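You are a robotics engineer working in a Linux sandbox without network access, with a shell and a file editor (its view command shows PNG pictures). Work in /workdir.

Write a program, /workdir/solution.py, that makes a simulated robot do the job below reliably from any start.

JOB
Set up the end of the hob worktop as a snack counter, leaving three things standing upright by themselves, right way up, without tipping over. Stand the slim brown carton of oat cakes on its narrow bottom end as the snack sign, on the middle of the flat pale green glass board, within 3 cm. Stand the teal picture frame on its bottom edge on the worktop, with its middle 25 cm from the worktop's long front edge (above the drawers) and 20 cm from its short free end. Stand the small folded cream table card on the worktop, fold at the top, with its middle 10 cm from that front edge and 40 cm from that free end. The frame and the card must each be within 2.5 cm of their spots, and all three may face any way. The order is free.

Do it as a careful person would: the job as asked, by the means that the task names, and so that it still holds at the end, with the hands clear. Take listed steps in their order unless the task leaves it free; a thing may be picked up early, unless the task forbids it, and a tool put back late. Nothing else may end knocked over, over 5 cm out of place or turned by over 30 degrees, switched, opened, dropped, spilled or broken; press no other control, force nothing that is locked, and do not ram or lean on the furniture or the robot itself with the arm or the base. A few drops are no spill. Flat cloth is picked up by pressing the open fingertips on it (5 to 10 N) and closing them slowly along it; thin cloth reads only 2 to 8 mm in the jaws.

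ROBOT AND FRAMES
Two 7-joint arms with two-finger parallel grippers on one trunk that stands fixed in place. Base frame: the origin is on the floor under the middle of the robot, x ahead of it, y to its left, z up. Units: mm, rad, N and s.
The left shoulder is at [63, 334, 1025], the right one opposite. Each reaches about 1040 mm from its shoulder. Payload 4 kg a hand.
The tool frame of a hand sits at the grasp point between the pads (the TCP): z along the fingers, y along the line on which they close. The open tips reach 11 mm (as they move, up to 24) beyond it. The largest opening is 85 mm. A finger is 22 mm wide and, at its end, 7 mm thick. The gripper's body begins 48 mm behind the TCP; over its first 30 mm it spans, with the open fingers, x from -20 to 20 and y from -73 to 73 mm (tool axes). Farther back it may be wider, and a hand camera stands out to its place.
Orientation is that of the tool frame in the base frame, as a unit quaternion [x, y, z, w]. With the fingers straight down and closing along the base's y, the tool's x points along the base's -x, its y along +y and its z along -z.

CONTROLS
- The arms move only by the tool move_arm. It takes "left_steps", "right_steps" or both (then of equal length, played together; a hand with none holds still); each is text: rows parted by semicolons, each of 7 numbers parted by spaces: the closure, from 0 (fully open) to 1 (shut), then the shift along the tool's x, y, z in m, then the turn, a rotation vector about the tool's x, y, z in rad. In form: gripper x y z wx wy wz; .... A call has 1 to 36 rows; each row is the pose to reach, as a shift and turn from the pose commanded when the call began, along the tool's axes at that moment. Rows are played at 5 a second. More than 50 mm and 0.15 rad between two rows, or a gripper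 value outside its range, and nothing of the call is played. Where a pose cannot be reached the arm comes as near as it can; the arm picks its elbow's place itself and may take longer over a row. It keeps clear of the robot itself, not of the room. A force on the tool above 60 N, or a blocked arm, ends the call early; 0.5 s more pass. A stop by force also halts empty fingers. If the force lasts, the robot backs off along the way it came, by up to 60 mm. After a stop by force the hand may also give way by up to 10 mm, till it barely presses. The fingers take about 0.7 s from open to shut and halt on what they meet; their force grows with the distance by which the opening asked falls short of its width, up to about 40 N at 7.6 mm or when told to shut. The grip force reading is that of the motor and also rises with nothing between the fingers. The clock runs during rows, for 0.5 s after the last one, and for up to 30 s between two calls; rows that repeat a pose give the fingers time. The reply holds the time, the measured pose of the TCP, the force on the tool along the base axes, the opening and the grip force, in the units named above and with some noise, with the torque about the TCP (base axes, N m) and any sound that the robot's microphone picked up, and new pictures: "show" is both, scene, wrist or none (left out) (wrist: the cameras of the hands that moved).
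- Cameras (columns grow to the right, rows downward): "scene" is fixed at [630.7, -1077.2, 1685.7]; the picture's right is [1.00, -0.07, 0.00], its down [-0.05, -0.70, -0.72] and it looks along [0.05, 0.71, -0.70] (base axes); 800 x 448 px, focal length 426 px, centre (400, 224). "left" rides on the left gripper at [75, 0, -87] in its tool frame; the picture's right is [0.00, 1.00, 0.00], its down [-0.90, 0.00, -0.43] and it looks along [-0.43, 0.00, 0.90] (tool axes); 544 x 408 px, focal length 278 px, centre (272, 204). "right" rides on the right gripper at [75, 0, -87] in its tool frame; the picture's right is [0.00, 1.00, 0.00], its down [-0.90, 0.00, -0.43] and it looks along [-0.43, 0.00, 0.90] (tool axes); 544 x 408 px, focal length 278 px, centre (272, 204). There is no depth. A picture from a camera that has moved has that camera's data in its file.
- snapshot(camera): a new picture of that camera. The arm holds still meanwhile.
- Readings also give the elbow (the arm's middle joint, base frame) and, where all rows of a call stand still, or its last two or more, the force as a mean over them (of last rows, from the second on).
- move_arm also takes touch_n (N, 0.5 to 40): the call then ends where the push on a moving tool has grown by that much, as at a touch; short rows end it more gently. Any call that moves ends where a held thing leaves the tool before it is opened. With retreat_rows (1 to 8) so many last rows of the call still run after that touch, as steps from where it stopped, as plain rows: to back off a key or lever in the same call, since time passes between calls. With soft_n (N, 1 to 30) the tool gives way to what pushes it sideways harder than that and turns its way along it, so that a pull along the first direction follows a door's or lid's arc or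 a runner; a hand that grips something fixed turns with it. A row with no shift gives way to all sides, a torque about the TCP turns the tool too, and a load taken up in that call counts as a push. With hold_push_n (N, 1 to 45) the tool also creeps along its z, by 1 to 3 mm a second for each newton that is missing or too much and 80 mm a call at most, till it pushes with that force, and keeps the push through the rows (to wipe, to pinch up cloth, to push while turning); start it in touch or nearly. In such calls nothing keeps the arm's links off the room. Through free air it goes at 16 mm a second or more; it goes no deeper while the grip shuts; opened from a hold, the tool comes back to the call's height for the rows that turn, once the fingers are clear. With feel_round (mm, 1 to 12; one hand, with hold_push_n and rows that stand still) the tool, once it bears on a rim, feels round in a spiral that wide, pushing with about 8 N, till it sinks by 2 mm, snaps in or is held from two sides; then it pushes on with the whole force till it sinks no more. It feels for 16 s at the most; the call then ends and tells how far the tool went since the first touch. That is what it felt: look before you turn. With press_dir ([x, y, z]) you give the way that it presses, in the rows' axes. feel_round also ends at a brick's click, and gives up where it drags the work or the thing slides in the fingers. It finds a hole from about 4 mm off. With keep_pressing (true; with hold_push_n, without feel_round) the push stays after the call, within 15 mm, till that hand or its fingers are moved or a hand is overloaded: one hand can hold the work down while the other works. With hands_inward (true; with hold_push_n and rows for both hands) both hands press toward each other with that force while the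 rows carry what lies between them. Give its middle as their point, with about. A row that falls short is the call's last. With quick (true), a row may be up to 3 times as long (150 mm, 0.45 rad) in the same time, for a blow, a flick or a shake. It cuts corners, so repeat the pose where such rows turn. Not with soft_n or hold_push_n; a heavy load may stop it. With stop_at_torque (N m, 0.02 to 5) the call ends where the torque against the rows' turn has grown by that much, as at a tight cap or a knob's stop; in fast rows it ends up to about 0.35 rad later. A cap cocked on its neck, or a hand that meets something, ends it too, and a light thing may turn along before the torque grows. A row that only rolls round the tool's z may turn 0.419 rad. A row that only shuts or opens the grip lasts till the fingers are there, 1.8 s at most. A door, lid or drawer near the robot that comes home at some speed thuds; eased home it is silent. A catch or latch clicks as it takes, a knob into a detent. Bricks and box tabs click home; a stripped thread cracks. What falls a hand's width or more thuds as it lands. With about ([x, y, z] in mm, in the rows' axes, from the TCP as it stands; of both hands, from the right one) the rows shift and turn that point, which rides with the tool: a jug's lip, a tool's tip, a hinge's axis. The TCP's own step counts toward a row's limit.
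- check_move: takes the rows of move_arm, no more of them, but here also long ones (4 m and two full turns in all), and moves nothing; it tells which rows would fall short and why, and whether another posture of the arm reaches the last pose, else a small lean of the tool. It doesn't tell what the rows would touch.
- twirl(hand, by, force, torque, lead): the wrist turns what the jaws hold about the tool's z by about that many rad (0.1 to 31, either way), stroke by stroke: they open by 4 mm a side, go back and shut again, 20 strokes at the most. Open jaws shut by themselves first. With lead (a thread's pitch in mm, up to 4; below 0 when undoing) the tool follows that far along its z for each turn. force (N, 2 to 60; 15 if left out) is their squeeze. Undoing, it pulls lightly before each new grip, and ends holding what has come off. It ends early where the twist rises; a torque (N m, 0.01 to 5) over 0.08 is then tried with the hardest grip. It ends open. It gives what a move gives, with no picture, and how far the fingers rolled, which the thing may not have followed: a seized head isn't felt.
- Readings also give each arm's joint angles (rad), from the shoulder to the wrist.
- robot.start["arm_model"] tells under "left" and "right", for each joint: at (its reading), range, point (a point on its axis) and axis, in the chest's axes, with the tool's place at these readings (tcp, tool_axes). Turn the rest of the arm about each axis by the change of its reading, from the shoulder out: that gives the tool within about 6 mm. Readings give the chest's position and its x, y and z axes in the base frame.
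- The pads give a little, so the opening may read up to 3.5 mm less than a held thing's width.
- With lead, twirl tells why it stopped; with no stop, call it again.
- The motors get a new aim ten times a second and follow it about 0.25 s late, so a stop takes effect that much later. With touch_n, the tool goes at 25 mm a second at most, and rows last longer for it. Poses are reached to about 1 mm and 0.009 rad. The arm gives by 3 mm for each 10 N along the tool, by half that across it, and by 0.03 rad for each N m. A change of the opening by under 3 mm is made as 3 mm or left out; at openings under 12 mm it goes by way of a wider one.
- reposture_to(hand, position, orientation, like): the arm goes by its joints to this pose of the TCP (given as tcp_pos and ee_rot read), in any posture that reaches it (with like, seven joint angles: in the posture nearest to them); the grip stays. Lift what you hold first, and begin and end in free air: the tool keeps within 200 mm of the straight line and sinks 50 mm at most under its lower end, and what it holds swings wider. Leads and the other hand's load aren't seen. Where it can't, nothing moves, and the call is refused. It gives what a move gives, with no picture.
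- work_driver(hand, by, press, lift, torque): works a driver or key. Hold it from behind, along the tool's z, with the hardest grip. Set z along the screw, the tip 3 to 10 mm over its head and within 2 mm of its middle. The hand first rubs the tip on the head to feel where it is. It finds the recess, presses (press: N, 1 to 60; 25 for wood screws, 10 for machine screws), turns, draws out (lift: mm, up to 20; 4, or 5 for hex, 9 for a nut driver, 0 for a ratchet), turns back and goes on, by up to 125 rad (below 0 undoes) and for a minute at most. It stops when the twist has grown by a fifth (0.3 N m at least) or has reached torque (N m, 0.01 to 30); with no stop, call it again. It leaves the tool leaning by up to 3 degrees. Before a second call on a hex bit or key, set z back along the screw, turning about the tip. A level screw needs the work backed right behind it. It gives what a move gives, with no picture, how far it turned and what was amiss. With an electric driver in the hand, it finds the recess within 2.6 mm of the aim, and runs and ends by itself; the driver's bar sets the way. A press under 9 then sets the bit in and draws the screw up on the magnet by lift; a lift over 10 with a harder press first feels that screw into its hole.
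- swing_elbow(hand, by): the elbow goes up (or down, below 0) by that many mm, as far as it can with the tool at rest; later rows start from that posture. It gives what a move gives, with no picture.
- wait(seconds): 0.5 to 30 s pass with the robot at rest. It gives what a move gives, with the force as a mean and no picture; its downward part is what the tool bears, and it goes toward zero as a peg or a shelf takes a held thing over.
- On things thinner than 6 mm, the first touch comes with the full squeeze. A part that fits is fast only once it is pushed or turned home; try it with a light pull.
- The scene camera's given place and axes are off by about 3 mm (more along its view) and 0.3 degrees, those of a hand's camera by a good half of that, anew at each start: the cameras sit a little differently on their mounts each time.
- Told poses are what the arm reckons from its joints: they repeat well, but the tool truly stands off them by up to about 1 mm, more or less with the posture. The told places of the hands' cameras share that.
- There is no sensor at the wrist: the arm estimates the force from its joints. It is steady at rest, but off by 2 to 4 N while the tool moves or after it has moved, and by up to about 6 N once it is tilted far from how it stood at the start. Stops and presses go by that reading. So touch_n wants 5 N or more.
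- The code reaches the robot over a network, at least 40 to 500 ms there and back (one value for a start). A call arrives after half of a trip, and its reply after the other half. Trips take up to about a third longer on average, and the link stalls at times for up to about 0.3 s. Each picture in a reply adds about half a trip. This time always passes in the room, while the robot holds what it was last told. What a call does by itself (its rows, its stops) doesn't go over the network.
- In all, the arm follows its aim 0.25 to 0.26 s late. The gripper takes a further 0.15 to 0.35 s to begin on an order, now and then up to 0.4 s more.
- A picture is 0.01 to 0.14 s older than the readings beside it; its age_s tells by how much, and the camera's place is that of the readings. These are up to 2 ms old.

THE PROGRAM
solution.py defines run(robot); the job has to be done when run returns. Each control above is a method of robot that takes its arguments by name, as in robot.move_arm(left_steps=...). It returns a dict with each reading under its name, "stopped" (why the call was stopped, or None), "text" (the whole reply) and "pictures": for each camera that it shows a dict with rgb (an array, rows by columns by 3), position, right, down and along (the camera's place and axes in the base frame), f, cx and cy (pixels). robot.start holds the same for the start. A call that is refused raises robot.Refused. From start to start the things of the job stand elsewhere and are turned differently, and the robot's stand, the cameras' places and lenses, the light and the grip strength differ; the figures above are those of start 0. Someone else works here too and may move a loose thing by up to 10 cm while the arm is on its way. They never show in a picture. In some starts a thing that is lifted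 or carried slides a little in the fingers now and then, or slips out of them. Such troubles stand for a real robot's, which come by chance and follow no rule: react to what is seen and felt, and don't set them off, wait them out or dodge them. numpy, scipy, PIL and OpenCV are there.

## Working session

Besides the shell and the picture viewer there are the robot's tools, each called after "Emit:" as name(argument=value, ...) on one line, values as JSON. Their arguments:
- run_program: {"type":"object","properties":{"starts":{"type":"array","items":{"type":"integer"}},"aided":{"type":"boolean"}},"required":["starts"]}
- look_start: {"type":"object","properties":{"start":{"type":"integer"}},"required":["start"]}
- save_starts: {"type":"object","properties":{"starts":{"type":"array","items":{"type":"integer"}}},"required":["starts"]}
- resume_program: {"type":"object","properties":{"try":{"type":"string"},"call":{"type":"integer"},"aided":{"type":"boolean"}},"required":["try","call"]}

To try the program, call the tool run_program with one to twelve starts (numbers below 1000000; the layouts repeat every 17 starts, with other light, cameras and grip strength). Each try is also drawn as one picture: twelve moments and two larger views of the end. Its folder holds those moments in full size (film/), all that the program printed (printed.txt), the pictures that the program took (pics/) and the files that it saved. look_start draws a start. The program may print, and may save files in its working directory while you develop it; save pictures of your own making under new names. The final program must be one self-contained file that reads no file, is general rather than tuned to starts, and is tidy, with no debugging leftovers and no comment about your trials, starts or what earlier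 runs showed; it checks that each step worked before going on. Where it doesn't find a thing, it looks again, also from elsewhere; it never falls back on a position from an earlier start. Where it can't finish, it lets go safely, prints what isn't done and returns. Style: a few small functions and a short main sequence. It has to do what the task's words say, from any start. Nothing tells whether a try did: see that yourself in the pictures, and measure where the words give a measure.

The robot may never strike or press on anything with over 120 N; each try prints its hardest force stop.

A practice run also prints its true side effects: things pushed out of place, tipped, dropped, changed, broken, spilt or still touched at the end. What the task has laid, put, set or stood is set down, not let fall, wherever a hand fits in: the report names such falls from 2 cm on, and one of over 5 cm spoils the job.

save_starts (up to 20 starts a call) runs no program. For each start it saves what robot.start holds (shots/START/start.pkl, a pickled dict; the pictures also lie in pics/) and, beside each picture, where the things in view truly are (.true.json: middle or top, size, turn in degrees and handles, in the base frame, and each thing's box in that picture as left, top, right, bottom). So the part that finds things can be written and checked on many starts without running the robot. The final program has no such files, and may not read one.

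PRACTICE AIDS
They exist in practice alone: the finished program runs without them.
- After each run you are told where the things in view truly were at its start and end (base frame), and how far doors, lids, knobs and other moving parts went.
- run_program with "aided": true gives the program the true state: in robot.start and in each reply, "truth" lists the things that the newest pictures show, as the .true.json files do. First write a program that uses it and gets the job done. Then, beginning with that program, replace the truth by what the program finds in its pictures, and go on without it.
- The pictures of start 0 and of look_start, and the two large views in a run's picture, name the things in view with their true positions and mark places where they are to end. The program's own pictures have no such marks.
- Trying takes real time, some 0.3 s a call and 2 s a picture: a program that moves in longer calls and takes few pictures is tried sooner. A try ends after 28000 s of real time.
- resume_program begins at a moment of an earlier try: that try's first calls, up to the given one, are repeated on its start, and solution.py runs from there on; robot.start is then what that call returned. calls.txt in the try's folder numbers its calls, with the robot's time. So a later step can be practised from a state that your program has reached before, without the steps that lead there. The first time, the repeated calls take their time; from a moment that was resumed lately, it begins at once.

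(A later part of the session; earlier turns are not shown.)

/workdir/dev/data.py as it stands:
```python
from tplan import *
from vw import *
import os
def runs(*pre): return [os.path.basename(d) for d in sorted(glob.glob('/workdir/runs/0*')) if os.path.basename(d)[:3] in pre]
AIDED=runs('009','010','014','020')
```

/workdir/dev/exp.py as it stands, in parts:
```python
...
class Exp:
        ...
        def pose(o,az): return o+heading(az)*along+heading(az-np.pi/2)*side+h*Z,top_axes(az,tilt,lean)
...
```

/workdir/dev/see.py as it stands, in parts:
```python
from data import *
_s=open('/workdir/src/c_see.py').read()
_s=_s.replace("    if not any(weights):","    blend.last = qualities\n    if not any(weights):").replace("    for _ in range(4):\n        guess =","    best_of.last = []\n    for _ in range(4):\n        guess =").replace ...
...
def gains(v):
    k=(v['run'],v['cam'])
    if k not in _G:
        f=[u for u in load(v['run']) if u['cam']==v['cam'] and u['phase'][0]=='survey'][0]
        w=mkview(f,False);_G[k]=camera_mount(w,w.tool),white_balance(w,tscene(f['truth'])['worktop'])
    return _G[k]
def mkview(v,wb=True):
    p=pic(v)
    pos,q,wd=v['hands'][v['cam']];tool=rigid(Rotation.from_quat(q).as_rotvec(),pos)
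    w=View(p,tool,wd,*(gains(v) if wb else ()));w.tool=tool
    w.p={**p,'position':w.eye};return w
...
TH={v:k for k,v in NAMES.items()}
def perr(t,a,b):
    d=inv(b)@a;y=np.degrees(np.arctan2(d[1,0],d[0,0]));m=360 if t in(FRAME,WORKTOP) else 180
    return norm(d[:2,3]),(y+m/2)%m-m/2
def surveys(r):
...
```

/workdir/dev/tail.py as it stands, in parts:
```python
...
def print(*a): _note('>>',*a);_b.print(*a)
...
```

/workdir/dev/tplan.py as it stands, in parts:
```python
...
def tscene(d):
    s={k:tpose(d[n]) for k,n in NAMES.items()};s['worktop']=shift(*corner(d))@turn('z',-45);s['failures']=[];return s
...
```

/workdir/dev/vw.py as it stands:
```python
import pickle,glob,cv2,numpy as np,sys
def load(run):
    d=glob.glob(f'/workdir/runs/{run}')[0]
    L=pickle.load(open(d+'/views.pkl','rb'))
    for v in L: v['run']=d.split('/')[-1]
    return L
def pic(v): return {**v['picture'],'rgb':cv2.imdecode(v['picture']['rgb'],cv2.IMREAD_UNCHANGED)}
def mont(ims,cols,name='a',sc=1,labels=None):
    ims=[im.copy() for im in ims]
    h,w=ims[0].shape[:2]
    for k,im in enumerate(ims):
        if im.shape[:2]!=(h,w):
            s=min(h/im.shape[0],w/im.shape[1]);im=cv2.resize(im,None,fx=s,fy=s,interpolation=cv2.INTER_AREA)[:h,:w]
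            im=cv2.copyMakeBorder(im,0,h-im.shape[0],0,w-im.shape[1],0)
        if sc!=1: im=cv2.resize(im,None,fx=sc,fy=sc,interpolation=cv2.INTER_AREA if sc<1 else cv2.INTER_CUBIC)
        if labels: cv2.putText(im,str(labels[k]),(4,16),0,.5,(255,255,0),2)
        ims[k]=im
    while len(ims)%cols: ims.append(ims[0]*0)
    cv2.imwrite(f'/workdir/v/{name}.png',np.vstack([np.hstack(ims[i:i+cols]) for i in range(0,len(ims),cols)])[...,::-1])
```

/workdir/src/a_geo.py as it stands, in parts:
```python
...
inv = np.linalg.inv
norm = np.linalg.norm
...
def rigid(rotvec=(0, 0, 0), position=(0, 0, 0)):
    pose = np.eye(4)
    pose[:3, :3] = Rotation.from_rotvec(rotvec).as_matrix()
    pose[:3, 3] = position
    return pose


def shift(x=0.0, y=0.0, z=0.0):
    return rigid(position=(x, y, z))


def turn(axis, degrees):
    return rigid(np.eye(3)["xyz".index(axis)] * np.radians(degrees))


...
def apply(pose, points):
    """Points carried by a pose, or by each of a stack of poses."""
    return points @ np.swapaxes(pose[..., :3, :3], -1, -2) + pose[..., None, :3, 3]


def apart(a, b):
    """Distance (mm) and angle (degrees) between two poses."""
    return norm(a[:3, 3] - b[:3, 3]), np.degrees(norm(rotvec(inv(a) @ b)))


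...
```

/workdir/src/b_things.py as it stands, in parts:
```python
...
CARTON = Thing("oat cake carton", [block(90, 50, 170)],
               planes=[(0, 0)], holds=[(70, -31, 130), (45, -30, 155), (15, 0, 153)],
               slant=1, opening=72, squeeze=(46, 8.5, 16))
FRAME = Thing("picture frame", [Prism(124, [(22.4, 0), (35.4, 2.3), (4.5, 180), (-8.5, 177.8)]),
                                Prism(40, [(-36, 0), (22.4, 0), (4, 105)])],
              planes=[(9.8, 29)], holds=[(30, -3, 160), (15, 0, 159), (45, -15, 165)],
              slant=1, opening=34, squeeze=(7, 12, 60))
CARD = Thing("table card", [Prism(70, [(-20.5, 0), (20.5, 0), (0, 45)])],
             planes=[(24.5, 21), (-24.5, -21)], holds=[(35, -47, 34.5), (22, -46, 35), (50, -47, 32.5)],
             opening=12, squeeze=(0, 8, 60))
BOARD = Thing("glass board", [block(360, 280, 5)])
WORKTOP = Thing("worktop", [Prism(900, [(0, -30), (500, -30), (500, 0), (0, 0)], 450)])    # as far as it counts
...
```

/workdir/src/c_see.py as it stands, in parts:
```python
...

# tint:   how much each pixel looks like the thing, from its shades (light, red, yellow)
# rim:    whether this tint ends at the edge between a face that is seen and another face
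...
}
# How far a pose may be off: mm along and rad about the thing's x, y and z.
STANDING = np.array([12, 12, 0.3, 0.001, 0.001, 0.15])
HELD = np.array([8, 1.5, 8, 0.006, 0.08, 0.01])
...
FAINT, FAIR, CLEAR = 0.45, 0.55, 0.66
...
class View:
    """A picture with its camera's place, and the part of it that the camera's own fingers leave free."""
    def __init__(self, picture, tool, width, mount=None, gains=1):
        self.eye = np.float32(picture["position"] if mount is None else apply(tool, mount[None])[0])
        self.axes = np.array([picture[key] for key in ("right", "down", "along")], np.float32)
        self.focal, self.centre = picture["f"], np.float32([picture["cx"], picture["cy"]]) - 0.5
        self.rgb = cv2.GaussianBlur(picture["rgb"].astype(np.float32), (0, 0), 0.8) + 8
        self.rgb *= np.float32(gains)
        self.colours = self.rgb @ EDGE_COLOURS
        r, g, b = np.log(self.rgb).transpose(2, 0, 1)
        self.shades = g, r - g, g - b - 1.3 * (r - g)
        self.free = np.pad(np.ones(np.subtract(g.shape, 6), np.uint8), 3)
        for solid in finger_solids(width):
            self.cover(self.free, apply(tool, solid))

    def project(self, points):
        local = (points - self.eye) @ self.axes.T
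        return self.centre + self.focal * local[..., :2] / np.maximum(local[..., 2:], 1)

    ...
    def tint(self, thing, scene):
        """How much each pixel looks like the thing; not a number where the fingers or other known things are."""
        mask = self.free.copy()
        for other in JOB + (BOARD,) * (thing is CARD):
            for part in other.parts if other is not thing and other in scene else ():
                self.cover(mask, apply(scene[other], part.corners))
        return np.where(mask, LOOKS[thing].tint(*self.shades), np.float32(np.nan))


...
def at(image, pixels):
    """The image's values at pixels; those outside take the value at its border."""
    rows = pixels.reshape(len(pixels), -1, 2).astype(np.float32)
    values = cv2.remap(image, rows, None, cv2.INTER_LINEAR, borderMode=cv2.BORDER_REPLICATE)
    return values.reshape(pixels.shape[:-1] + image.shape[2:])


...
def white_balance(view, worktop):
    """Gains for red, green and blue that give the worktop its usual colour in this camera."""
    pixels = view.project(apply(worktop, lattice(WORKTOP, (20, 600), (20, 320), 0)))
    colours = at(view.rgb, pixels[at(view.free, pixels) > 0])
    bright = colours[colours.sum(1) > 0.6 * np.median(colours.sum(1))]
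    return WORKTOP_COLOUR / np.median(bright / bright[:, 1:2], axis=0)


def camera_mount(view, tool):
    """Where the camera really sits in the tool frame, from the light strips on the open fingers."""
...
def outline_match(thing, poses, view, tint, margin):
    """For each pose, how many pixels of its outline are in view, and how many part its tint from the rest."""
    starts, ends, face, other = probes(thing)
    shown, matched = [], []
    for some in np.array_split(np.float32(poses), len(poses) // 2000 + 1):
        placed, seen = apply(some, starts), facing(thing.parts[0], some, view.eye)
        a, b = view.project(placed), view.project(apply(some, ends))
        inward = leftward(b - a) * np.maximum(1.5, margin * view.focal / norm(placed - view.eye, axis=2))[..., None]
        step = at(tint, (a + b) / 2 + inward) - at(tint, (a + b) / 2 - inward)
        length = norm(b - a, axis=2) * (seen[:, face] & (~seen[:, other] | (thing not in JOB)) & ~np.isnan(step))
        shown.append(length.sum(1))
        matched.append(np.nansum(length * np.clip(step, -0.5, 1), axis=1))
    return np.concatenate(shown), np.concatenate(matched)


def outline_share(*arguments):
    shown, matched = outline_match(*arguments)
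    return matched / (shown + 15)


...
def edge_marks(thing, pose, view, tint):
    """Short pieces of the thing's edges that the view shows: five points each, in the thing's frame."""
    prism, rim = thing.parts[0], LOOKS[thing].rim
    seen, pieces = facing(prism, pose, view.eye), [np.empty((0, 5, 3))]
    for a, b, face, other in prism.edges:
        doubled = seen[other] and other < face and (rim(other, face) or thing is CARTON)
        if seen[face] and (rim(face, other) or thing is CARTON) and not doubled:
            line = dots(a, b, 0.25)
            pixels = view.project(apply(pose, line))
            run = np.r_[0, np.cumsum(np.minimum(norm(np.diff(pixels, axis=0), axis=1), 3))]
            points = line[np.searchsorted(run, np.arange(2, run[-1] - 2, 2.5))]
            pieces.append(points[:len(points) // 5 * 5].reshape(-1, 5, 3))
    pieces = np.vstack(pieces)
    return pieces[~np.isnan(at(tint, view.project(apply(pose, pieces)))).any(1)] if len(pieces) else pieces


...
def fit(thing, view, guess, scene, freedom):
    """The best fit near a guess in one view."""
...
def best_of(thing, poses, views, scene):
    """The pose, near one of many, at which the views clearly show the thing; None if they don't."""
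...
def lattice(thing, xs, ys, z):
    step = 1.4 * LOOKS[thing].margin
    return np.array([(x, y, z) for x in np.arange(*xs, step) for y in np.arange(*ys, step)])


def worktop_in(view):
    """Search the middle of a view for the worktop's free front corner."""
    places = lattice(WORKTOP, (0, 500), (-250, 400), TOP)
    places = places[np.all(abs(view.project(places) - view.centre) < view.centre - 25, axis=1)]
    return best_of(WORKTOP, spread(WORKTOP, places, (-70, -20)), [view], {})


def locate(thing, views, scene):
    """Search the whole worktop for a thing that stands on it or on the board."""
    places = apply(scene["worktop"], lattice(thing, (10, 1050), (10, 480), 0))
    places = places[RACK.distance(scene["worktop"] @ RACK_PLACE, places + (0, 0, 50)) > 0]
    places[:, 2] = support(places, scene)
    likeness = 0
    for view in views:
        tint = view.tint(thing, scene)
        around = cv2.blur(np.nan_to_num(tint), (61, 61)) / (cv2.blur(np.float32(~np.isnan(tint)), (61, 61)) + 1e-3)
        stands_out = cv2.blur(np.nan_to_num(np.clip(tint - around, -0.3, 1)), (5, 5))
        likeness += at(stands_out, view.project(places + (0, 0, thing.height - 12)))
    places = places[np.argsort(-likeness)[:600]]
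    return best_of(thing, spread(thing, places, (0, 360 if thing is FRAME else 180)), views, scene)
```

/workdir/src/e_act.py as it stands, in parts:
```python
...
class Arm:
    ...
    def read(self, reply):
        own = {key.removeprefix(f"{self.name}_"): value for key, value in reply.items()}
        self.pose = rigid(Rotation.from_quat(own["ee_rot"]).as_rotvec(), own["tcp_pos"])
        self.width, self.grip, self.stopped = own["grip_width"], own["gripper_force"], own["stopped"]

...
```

```bash
cd /workdir && cp -r src dev/src_bak2 && python3 - <<'E'
s=open('src/c_see.py').read()
old=s[s.index('# tint:   how much'):s.index('# How far a pose may be off')]
new='''# tint:   one or more pictures of how much each pixel looks like the thing, made from a view's shades
# rim:    whether this tint ends at the edge between a face that is seen and another face
# margin: mm to either side of such an edge that still tell
Look = namedtuple("Look", "tint rim margin")
LOOKS = {
    FRAME: Look(lambda view: [np.clip(np.minimum(-view.red / 0.2, view.yellow / 0.3), 0, 1)],
                lambda face, other: True, 6),
    CARTON: Look(lambda view: [np.clip((view.red - 0.3) / 0.17, 0, 1)],
                 lambda face, other: face in (2, 4, 5), 8),
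    CARD: Look(lambda view: [np.clip(view.yellow, -0.06, 0.25) / 0.07, view.glare / 20],
               lambda face, other: face in (1, 2) or other in (1, 2), 5),
    BOARD: Look(lambda view: [np.clip(view.yellow, -0.06, 0.4) / 0.15],
                lambda face, other: face == 2, 20),
    WORKTOP: Look(lambda view: [view.light / 0.6],
                  lambda face, other: face == 2 and other in (3, 4), 14),
}
'''
s=s.replace(old,new)
s=s.replace('''        self.rgb = cv2.GaussianBlur(picture["rgb"].astype(np.float32), (0, 0), 0.8) + 8
        self.rgb *= np.float32(gains)
''','''        raw = cv2.GaussianBlur(picture["rgb"].astype(np.float32), (0, 0), 0.8)
        self.rgb = (raw + 8) * np.float32(gains)
''')
s=s.replace('''        self.shades = g, r - g, g - b - 1.3 * (r - g)
''','''        self.light, self.red, self.yellow = g, r - g, g - b - 1.3 * (r - g)
        self.glare = np.maximum(0, raw.min(axis=2) - 195)    # where too much light washes the colours out
''')
s=s.replace("return np.where(mask, LOOKS[thing].tint(*self.shades), np.float32(np.nan))","return np.where(mask[..., None], np.dstack(LOOKS[thing].tint(self)), np.float32(np.nan))")
s=s.replace("step = at(tint, (a + b) / 2 + inward) - at(tint, (a + b) / 2 - inward)","step = (at(tint, (a + b) / 2 + inward) - at(tint, (a + b) / 2 - inward)).max(-1)")
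s=s.replace("view.project(apply(pose, pieces)))).any(1)] if","view.project(apply(pose, pieces)))).any((1, 2))] if")
s=s.replace('''        tint = view.tint(thing, scene)
        around =''','''        tint = view.tint(thing, scene).sum(-1)
        around =''')
open('src/c_see.py','w').write(s)
E
cat > dev/t_gain.py <<'E'
from see import *
import see
np.set_printoptions(suppress=True,linewidth=200)
part,level=int(sys.argv[1]),float(sys.argv[2]);what=sys.argv[3]
RUNS=['031_start2033','028_start2011','027_start1025','026_start11','027_start16','031_start2031','026_start5','026_start9','028_start2006','029_start2020','027_start1020','024_start43'][part::2]
E={};rng=np.random.default_rng(0)
def add(k,*x): E.setdefault(k,[]).append(x)
for r in RUNS:
    L=load(r);SS=surveys(r);G={};C={}
    for cam,v in(('right',SS[0][1]),('left',SS[0][2])):
        w=mkview(v,False);T=tscene(v['truth']);c=np.median(at(w.rgb,w.project(apply(T['worktop'],lattice(WORKTOP,(250,550),(30,120),0))))-8,0)
        G[cam]=level/max(c[1],c[2]/.84) if level else 1
        if c[1]>245: G[cam]=max(1,G[cam])
    def mk(v,cal=True):
        p=pic(v);p['rgb']=np.uint8(np.clip(p['rgb']*G[v['cam']],0,255));pos,q,wd=v['hands'][v['cam']];tool=rigid(Rotation.from_quat(q).as_rotvec(),pos)
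        w=View(p,tool,wd,*(C[v['cam']] if cal else ()));w.tool=tool;w.p=p;return w
    for cam in G:
        C[cam]=np.median([(camera_mount(w,w.tool),white_balance(w,T['worktop'])) for w in[mk(v,False) for S in SS[:2] for v in S[:3] if v['cam']==cam]],0)
        add('mount',norm(C[cam][0]-gains(SS[0][2 if cam=='left' else 0])[0]))
    if 't' in what and r[:3]>'023':
        p=worktop_in(mk(L[0],False));add('top',99 if p is None else norm((inv(T['worktop'])@p)[:2,3]-(0,4)),max(f[2][0] for f in best_of.last))
    if 's' in what:
      for S in SS[:1]+SS[-1:]:
        W=[mk(v) for v in S[:3]];T=tscene(S[-1]['truth']);sc={'worktop':T['worktop']}
        for t in(FRAME,BOARD,CARTON,CARD):
            q=locate(t,W,sc);sc[t]=T[t] if q is None else q;f=max(best_of.last,key=lambda f:f[1])
            add('s '+t.name[-5:],99 if q is None else perr(t,q,T[t])[0],FAINT+np.maximum(0,np.array(f[2])-FAINT).sum())
    if 'n' in what:
      for v in L:
        if v['phase'][0] in('approach','carry') and (v['phase'][0]=='approach' or v['call']%6<2):
            t=TH[v['phase'][1]];tr=v['truth'][v['phase'][1]]
            if tr['tilt']>2 or 'C' in what and t is not CARD: continue
            g=shift(*tr['centre'][:2],tr['centre'][2]-t.height/2)@turn('z',tr['yaw']+180);w=mk(v);near=v['phase'][0]=='approach'
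            if near and norm(g[:2,3]-T0.get((r,t),g)[:2,3] if (T0:=globals().setdefault('_T0',{})) is not None else 0)>1e9: continue
            sc={k:u for k,u in tscene(v['truth']).items() if k is not t} if near else {}
            f=fit(t,w,g@shift(*rng.normal(0,2,2))if near else g,sc,STANDING if near else HELD)
            add(v['phase'][0][0]+' '+t.name[-5:],apart(f.pose,g)[0],f.quality)
            if near and t is CARD:
                a=rng.uniform(0,7);d=g@shift(*rng.uniform(45,90)*np.array([np.cos(a),np.sin(a)]));f=fit(t,w,d,sc,STANDING)
                add('false card',0,-(f.quality if apart(f.pose,d)[0]<=12 else 0))
pickle.dump(E,open(f'/tmp/g{part}.pkl','wb'))
E
sed -i '/T0.get/d' dev/t_gain.py
cat > dev/g.sh <<'E'
cd /workdir/dev; export OMP_NUM_THREADS=1
python3 t_gain.py 0 $1 $2 & python3 t_gain.py 1 $1 $2; wait
python3 - <<'P'
import pickle,numpy as np
A,B=[pickle.load(open(f'/tmp/g{p}.pkl','rb')) for p in(0,1)]
for k in sorted(A):
    x=np.array(A[k]+B.get(k,[]));print(k,len(x),'err',np.sort(x[:,0])[::-1][[0,1,2,len(x)//10]].round(1),*(['q',np.sort(x[:,1])[[0,1,2,len(x)//10,len(x)//2]].round(2)] if x.shape[1]>1 else []))
P
E
time sh dev/g.sh 300 tsn
```

```text
a  card 107 err [8.1 3.9 3.  2.2] q [0.33 0.37 0.41 0.73 0.86]
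a arton 72 err [2.9 2.5 2.5 2.1] q [0.65 0.68 0.7  0.72 0.81]
a frame 90 err [2.6 2.6 2.5 1.8] q [0.5  0.58 0.72 0.88 0.94]
c  card 50 err [4.7 4.5 4.3 3.6] q [0.46 0.46 0.56 0.67 0.87]
c arton 54 err [8.9 8.4 8.1 7.5] q [0.36 0.38 0.42 0.67 0.83]
c frame 49 err [5.2 4.6 4.5 4.1] q [0.81 0.91 0.92 0.92 0.93]
false card 107 err [0. 0. 0. 0.] q [-0.48 -0.47 -0.45 -0.38 -0.12]
mount 24 err [0.3 0.3 0.3 0.3]
s  card 24 err [442.5 377.4 294.1 294.1] q [0.45 0.47 0.48 0.48 0.7 ]
s arton 24 err [99.  99.   3.5  3.5] q [0.59 0.59 0.78 0.78 1.06]
s board 24 err [10.   5.1  4.9  4.9] q [0.98 0.98 1.06 1.06 1.39]
s frame 24 err [4.4 4.2 2.9 2.9] q [0.81 0.84 0.88 0.88 1.02]
top 12 err [99. 99. 99. 99.] q [0.27 0.49 0.65 0.49 0.84]
real	1m34.816s
user	3m3.338s
sys	0m2.356s
```

```bash
cd /workdir/dev; python3 - <<'E'
from see import *
R={'left':{},'right':{}}
for r in runs('023','024','026','027','028','029','031'):
    S=surveys(r)[0]
    for cam,v in(('right',S[1]),('left',S[2])):
        w=mkview(v,False);T=tscene(v['truth']);c=np.median(at(w.rgb,w.project(apply(T['worktop'],lattice(WORKTOP,(250,550),(30,120),0))))-8,0)
        R[cam][r.split('start')[1]]=max(c[1],c[2]/.84)
for c,d in R.items(): x=np.sort(list(d.values()));print(c,len(x),x[:3].round(),np.median(x),x[-8:].round(),np.log(x).std().round(3),sorted(d,key=d.get)[-4:])
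E
sh g.sh 0 tsn; sh g.sh 275 tsn
```

```text
left 63 [ 91. 101. 105.] 222.7655 [270. 270. 272. 278. 280. 282. 290. 302.] 0.297 ['2033', '11', '1010', '43']
right 63 [131. 135. 149.] 200.31566 [243. 243. 243. 251. 254. 260. 277. 297.] 0.158 ['1014', '11', '2011', '2033']
a  card 107 err [3.1 3.1 2.8 2.2] q [0.74 0.74 0.74 0.79 0.88]
a arton 72 err [2.9 2.5 2.4 2.1] q [0.72 0.74 0.75 0.79 0.93]
a frame 90 err [3.4 2.6 2.6 1.8] q [0.89 0.89 0.9  0.93 0.95]
c  card 50 err [3.9 3.7 3.6 3.4] q [0.84 0.86 0.89 0.89 0.92]
c arton 54 err [8.9 8.7 8.3 7.7] q [0.77 0.84 0.86 0.87 0.92]
c frame 49 err [4.3 4.  4.  3.7] q [0.92 0.92 0.92 0.92 0.93]
false card 107 err [0. 0. 0. 0.] q [-0.41 -0.4  -0.37 -0.21 -0.02]
mount 24 err [0.3 0.3 0.2 0.2]
s  card 24 err [99.  99.   3.8  3.8] q [0.49 0.52 0.74 0.74 1.  ]
s arton 24 err [3.3 3.2 2.9 2.9] q [0.78 0.78 0.85 0.85 1.18]
s board 24 err [5.1 5.  4.9 4.9] q [1.24 1.24 1.25 1.25 1.66]
s frame 24 err [4.4 4.  3.3 3.3] q [1.   1.   1.01 1.01 1.14]
top 12 err [5.  4.5 3.5 4.5] q [0.82 0.84 0.84 0.84 0.93]
a  card 107 err [3.9 3.1 2.9 2.2] q [0.37 0.38 0.4  0.7  0.87]
a arton 72 err [2.9 2.5 2.5 2.1] q [0.72 0.73 0.74 0.75 0.83]
a frame 90 err [2.6 2.6 2.5 1.8] q [0.55 0.68 0.75 0.89 0.95]
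c  card 50 err [4.2 4.1 4.  3.6] q [0.45 0.46 0.62 0.78 0.9 ]
c arton 54 err [8.9 8.7 8.4 7.6] q [0.52 0.56 0.57 0.76 0.85]
c frame 49 err [4.8 4.7 4.  3.8] q [0.9  0.92 0.92 0.93 0.93]
false card 107 err [0. 0. 0. 0.] q [-0.45 -0.44 -0.42 -0.34 -0.09]
mount 24 err [0.3 0.3 0.3 0.3]
s  card 24 err [639.7 377.7 277.2 277.2] q [0.45 0.47 0.48 0.48 0.89]
s arton 24 err [99.   3.3  3.1  3.1] q [0.58 0.78 0.79 0.79 1.08]
s board 24 err [8.1 5.2 4.9 4.9] q [0.87 1.08 1.13 1.13 1.42]
s frame 24 err [4.6 3.5 3.5 3.5] q [0.85 0.9  0.94 0.94 1.06]
top 12 err [99. 99.  5. 99.] q [0.38 0.55 0.71 0.55 0.86]
```

```bash
cd /workdir/dev; python3 - <<'E'
s=open('t_gain.py').read()
s=s.replace("def add(k,*x): E.setdefault(k,[]).append(x)","""BAD=[]
def add(k,*x,w=None,note=''):
    E.setdefault(k,[]).append(x)
    if w is not None and (x[1]<(.66 if k[0] in 'st' else .58) or x[0]>12): BAD.append((f'{r[-4:]} {k} x{G["right" if k!="top" else "left"]:.2f} e{x[0]:.0f} q{x[1]:.2f} {note}',w.p['rgb']))""")
s=s.replace("max(f[2][0] for f in best_of.last))","max(f[2][0] for f in best_of.last),w=mk(L[0],False))")
s=s.replace("FAINT+np.maximum(0,np.array(f[2])-FAINT).sum())","FAINT+np.maximum(0,np.array(f[2])-FAINT).sum(),w=W[1],note=str([round(float(fit(t,w,T[t],sc,STANDING).quality),2) for w in W])+str('' if q is None else (inv(T['worktop'])@q)[:2,3].round()))")
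s=s.replace("apart(f.pose,g)[0],f.quality)","apart(f.pose,g)[0],f.quality,w=w,note='t%.2f'%outline_share(t,f.pose[None],w,w.tint(t,sc),LOOKS[t].margin/2)[0])")
s+="pickle.dump(BAD,open(f'/tmp/bad{part}.pkl','wb'))\n"
open('t_gain.py','w').write(s)
E
cat > bad.py <<'E'
from vw import *
B=sum([pickle.load(open(f'/tmp/bad{p}.pkl','rb')) for p in(0,1)],[]);seen={};out=[]
for n,im in B:
    print(n);k=n.split(' x')[0]
    if k not in seen: seen[k]=1;out.append((n,im))
if out: mont([im for n,im in out[:12]],4,sc=.65,labels=[n.split(' x')[0] for n,im in out[:12]])
E
sh g.sh 275 tsn >/dev/null; python3 bad.py
```

```text
2033 s  card x1.00 e99 q0.52 [0.73, 0.75, 0.47]
2033 s  card x1.00 e99 q0.49 [0.8, 0.81, 0.5]
rt16 s  card x1.13 e99 q0.45 [0.0, 0.7, 0.45]
art5 s  card x1.42 e99 q0.56 [0.0, 0.77, 0.37]
2006 top x2.72 e99 q0.55 
2006 s  card x1.28 e99 q0.47 [0.0, 0.73, 0.38]
2006 a  card x1.28 e0 q0.46 t0.10
2006 a  card x1.28 e3 q0.38 t0.00
2006 a  card x1.28 e2 q0.44 t0.00
2006 a  card x1.28 e2 q0.40 t0.00
2006 a  card x1.28 e2 q0.37 t0.00
2006 a  card x1.28 e3 q0.40 t0.00
2006 c  card x1.28 e2 q0.46 t0.00
2006 c  card x1.28 e2 q0.45 t0.00
2011 s  card x1.00 e99 q0.48 [0.0, 0.77, 0.66]
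2031 top x2.07 e99 q0.38 
2031 s  card x2.10 e640 q0.67 [0.0, 0.76, 0.38][786. 293.]
2031 s arton x2.10 e99 q0.58 [0.64, 0.73, 0.0]
2031 s  card x2.10 e378 q0.67 [0.51, 0.56, 0.17][725. 293.]
2031 c arton x2.10 e6 q0.56 t0.21
2031 c arton x2.10 e6 q0.57 t0.20
2031 c arton x2.10 e8 q0.52 t0.14
2031 a frame x2.10 e1 q0.55 t0.30
2020 s  card x1.52 e277 q0.80 [0.0, 0.78, 0.23][523.  26.]
rt43 s  card x1.47 e99 q0.63 [0.0, 0.66, 0.47]
```

View /workdir/v/a.png

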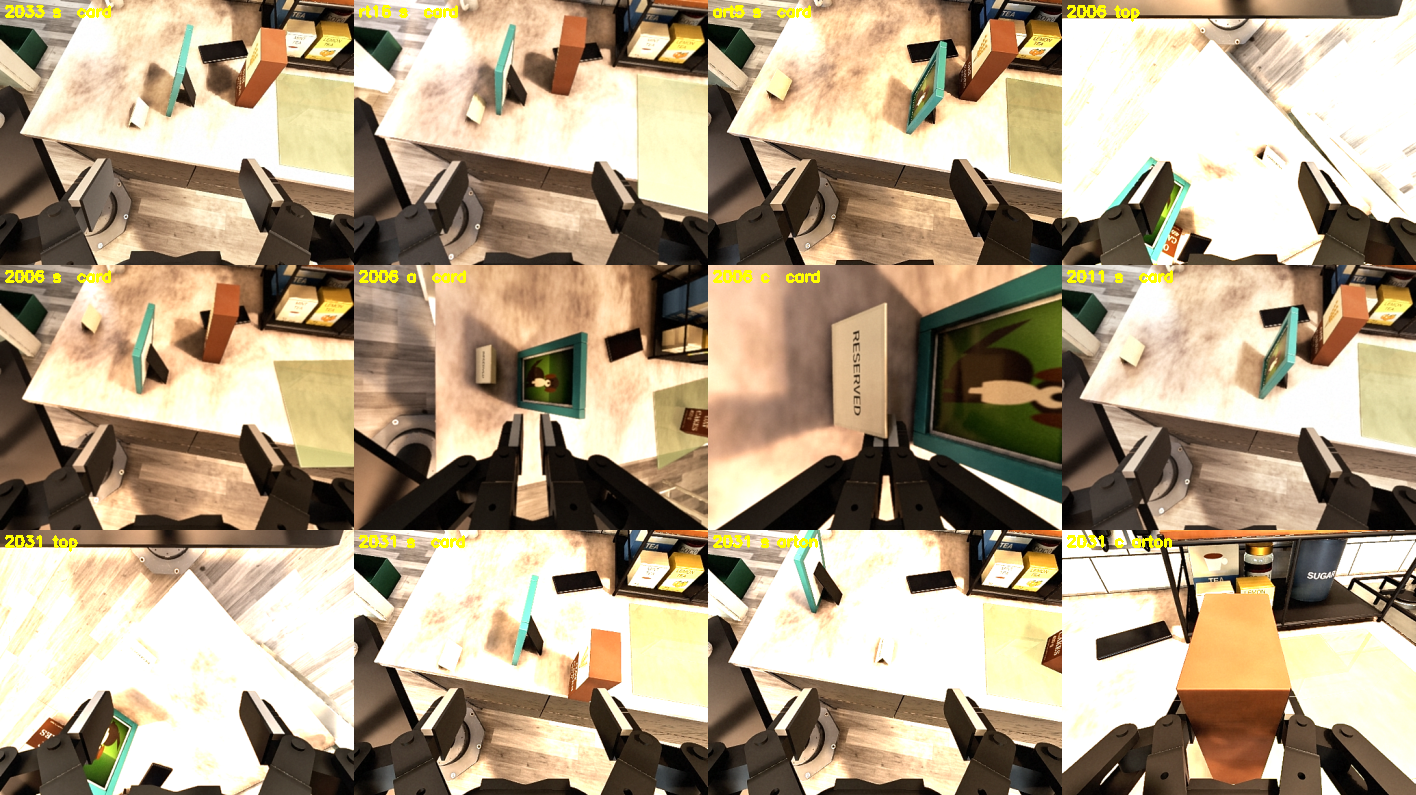

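```bash
cd /workdir; wc -l src/*.py; cat src/a_geo.py src/b_things.py
```

```text
  104 src/a_geo.py
   83 src/b_things.py
  297 src/c_see.py
  140 src/d_plan.py
  261 src/e_act.py
  885 total
"""Set up the snack counter: stand the carton, the picture frame and the table card on their spots.

Poses are 4x4 matrices in the base frame (mm). A thing's own frame lies under its middle, with x
along its width and z up. The worktop's frame lies at its free front corner, with x along the front
edge and y toward the wall.
"""
import contextlib
import functools
import itertools
from collections import namedtuple

import cv2
import numpy as np
from scipy.spatial.transform import Rotation

TOP = 910.0                      # height of the worktop above the floor
inv = np.linalg.inv
norm = np.linalg.norm


class Trouble(Exception):
    """A step did not work; the hands are to let go and the scene is to be looked at again."""


# ---------------------------------------------------------------- geometry

def rigid(rotvec=(0, 0, 0), position=(0, 0, 0)):
    pose = np.eye(4)
    pose[:3, :3] = Rotation.from_rotvec(rotvec).as_matrix()
    pose[:3, 3] = position
    return pose


def shift(x=0.0, y=0.0, z=0.0):
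    return rigid(position=(x, y, z))


def turn(axis, degrees):
    return rigid(np.eye(3)["xyz".index(axis)] * np.radians(degrees))


def rotvec(pose):
    return Rotation.from_matrix(pose[:3, :3]).as_rotvec()


def apply(pose, points):
    """Points carried by a pose, or by each of a stack of poses."""
    return points @ np.swapaxes(pose[..., :3, :3], -1, -2) + pose[..., None, :3, 3]


def apart(a, b):
    """Distance (mm) and angle (degrees) between two poses."""
    return norm(a[:3, 3] - b[:3, 3]), np.degrees(norm(rotvec(inv(a) @ b)))


def close(a, b, mm, degrees):
    distance, angle = apart(a, b)
    return distance <= mm and angle <= degrees


def between(a, b, mm, degrees):
    """Poses on the straight way from a to b, without a, at most so far apart."""
    distance, angle = apart(a, b)
    count = int(max(distance / mm, angle / degrees)) + 1
    step = inv(a) @ b
    return [a @ rigid(rotvec(step) * k / count, step[:3, 3] * k / count) for k in range(1, count + 1)]


def along(corners, mm, degrees):
    """Poses on the way through all the corners, without the first."""
    return [pose for leg in itertools.pairwise(corners) for pose in between(*leg, mm, degrees)]


def dots(a, b, spacing):
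    """Evenly spread points on a line, without its ends."""
    count = max(2, round(norm(b - a) / spacing))
    return a + np.outer((np.arange(count) + 0.5) / count, b - a)


class Prism:
    """A convex solid: a counter-clockwise outline in y and z, drawn out along x.

    Each edge is listed both ways: from, to, the face to its left and the face to its right.
    """

    def __init__(self, width, outline, middle=0):
        n = len(outline)
        self.corners = np.array([(middle + x, y, z) for x in (-width / 2, width / 2) for y, z in outline], float)
        faces = [[i, (i + 1) % n, (i + 1) % n + n, i + n] for i in range(n)]
        faces += [list(range(n))[::-1], list(range(n, 2 * n))]
        a, b, c = self.corners[[face[:3] for face in faces]].transpose(1, 0, 2)
        self.normals = np.cross(b - a, c - b)
        self.normals /= norm(self.normals, axis=1, keepdims=True)
        self.offsets = (self.normals * a).sum(1)
        left = {(face[k - 1], face[k]): i for i, face in enumerate(faces) for k in range(len(face))}
        self.edges = [(self.corners[a], self.corners[b], left[a, b], left[b, a]) for a, b in left]

    def distance(self, points):
        """A lower bound of each point's distance; below zero inside."""
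        return (points @ self.normals.T - self.offsets).max(-1)


def block(width, depth, height):
    return Prism(width, [(-depth / 2, 0), (depth / 2, 0), (depth / 2, height), (-depth / 2, height)])


# ---------------------------------------------------------------- the things

FINGERS_DOWN = turn("x", 180)    # with the hand's camera on the +x side


class Thing:
    """Shape of a thing and how to handle it.

    planes:  (lean in degrees, y at the foot) of each plane that may lie between the pads
    holds:   in such a plane (tilt of the fingers toward x, TCP along x, TCP height), the best first
    slant:   how far the way out of a hold bends upward from the line of the fingers
    opening: of the fingers on the way in and out
    squeeze: (opening to ask for first, least and most grip force)
    """

    def __init__(self, name, parts, planes=(), holds=(), slant=0, opening=0, squeeze=None):
        self.name, self.parts = name, parts
        self.slant, self.opening, self.squeeze = slant, opening, squeeze
        self.holds = [shift(y=foot) @ turn("x", lean) @ turn("z", end) @ shift(along, 0, height)
                      @ turn("y", -tilt) @ FINGERS_DOWN
                      for lean, foot in planes for tilt, along, height in holds for end in (0, 180)]
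        self.height = max(part.corners[:, 2].max() for part in parts)
        self.shell = np.vstack([part.corners for part in parts]
                               + [dots(a, b, 18) for part in parts for a, b, i, j in part.edges if i < j])

    def distance(self, pose, points):
        local = apply(inv(pose), points)
        return np.min([part.distance(local) for part in self.parts], axis=0)


# The carton is taken gently by its broad faces, the frame by its top rail, and the card by the
# faces of one leaf, with a fingertip in the tent's open end.
CARTON = Thing("oat cake carton", [block(90, 50, 170)],
               planes=[(0, 0)], holds=[(70, -31, 130), (45, -30, 155), (15, 0, 153)],
               slant=1, opening=72, squeeze=(46, 8.5, 16))
FRAME = Thing("picture frame", [Prism(124, [(22.4, 0), (35.4, 2.3), (4.5, 180), (-8.5, 177.8)]),
                                Prism(40, [(-36, 0), (22.4, 0), (4, 105)])],
              planes=[(9.8, 29)], holds=[(30, -3, 160), (15, 0, 159), (45, -15, 165)],
              slant=1, opening=34, squeeze=(7, 12, 60))
CARD = Thing("table card", [Prism(70, [(-20.5, 0), (20.5, 0), (0, 45)])],
             planes=[(24.5, 21), (-24.5, -21)], holds=[(35, -47, 34.5), (22, -46, 35), (50, -47, 32.5)],
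             opening=12, squeeze=(0, 8, 60))
BOARD = Thing("glass board", [block(360, 280, 5)])
WORKTOP = Thing("worktop", [Prism(900, [(0, -30), (500, -30), (500, 0), (0, 0)], 450)])    # as far as it counts
RACK = Thing("kettle rack", [block(480, 280, 460)])
RACK_PLACE = shift(850, 465)     # on the worktop
JOB = (CARTON, FRAME, CARD)
SPOTS = {FRAME: (200, 250), CARD: (400, 100)}    # from the free end, from the front edge
REDO = 14                        # a thing seen farther than this from its spot is moved


def goal_of(thing, scene):
    """The point on which the thing's middle has to stand."""
    if thing is CARTON:
        return scene[BOARD][:3, 3] + (0, 0, BOARD.height)
    return (scene["worktop"] @ shift(*SPOTS[thing]))[:3, 3]


def miss(thing, scene):
    """How far a thing stands from its spot; infinite if either has not been seen."""
    if thing not in scene or thing is CARTON and BOARD not in scene:
        return np.inf
    return norm((scene[thing][:3, 3] - goal_of(thing, scene))[:2])


def support(points, scene):
    """The height of what lies under each point: the board or the worktop."""
    if BOARD not in scene:
        return np.full(len(points), TOP)
    return TOP + BOARD.height * (BOARD.distance(scene[BOARD], points * (1, 1, 0) + (0, 0, TOP + 1)) < 0)


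def is_level(thing, pose, scene):
    """Whether the thing could be put down here, and not across the board's edge."""
    return np.ptp(support(apply(pose, thing.shell), scene)) == 0


def standing(pose, scene):
    """The upright pose on whatever lies under a pose."""
    heading = np.arctan2(pose[1, 0], pose[0, 0])
    return rigid((0, 0, heading), (*pose[:2, 3], support(pose[None, :3, 3], scene)[0]))
```

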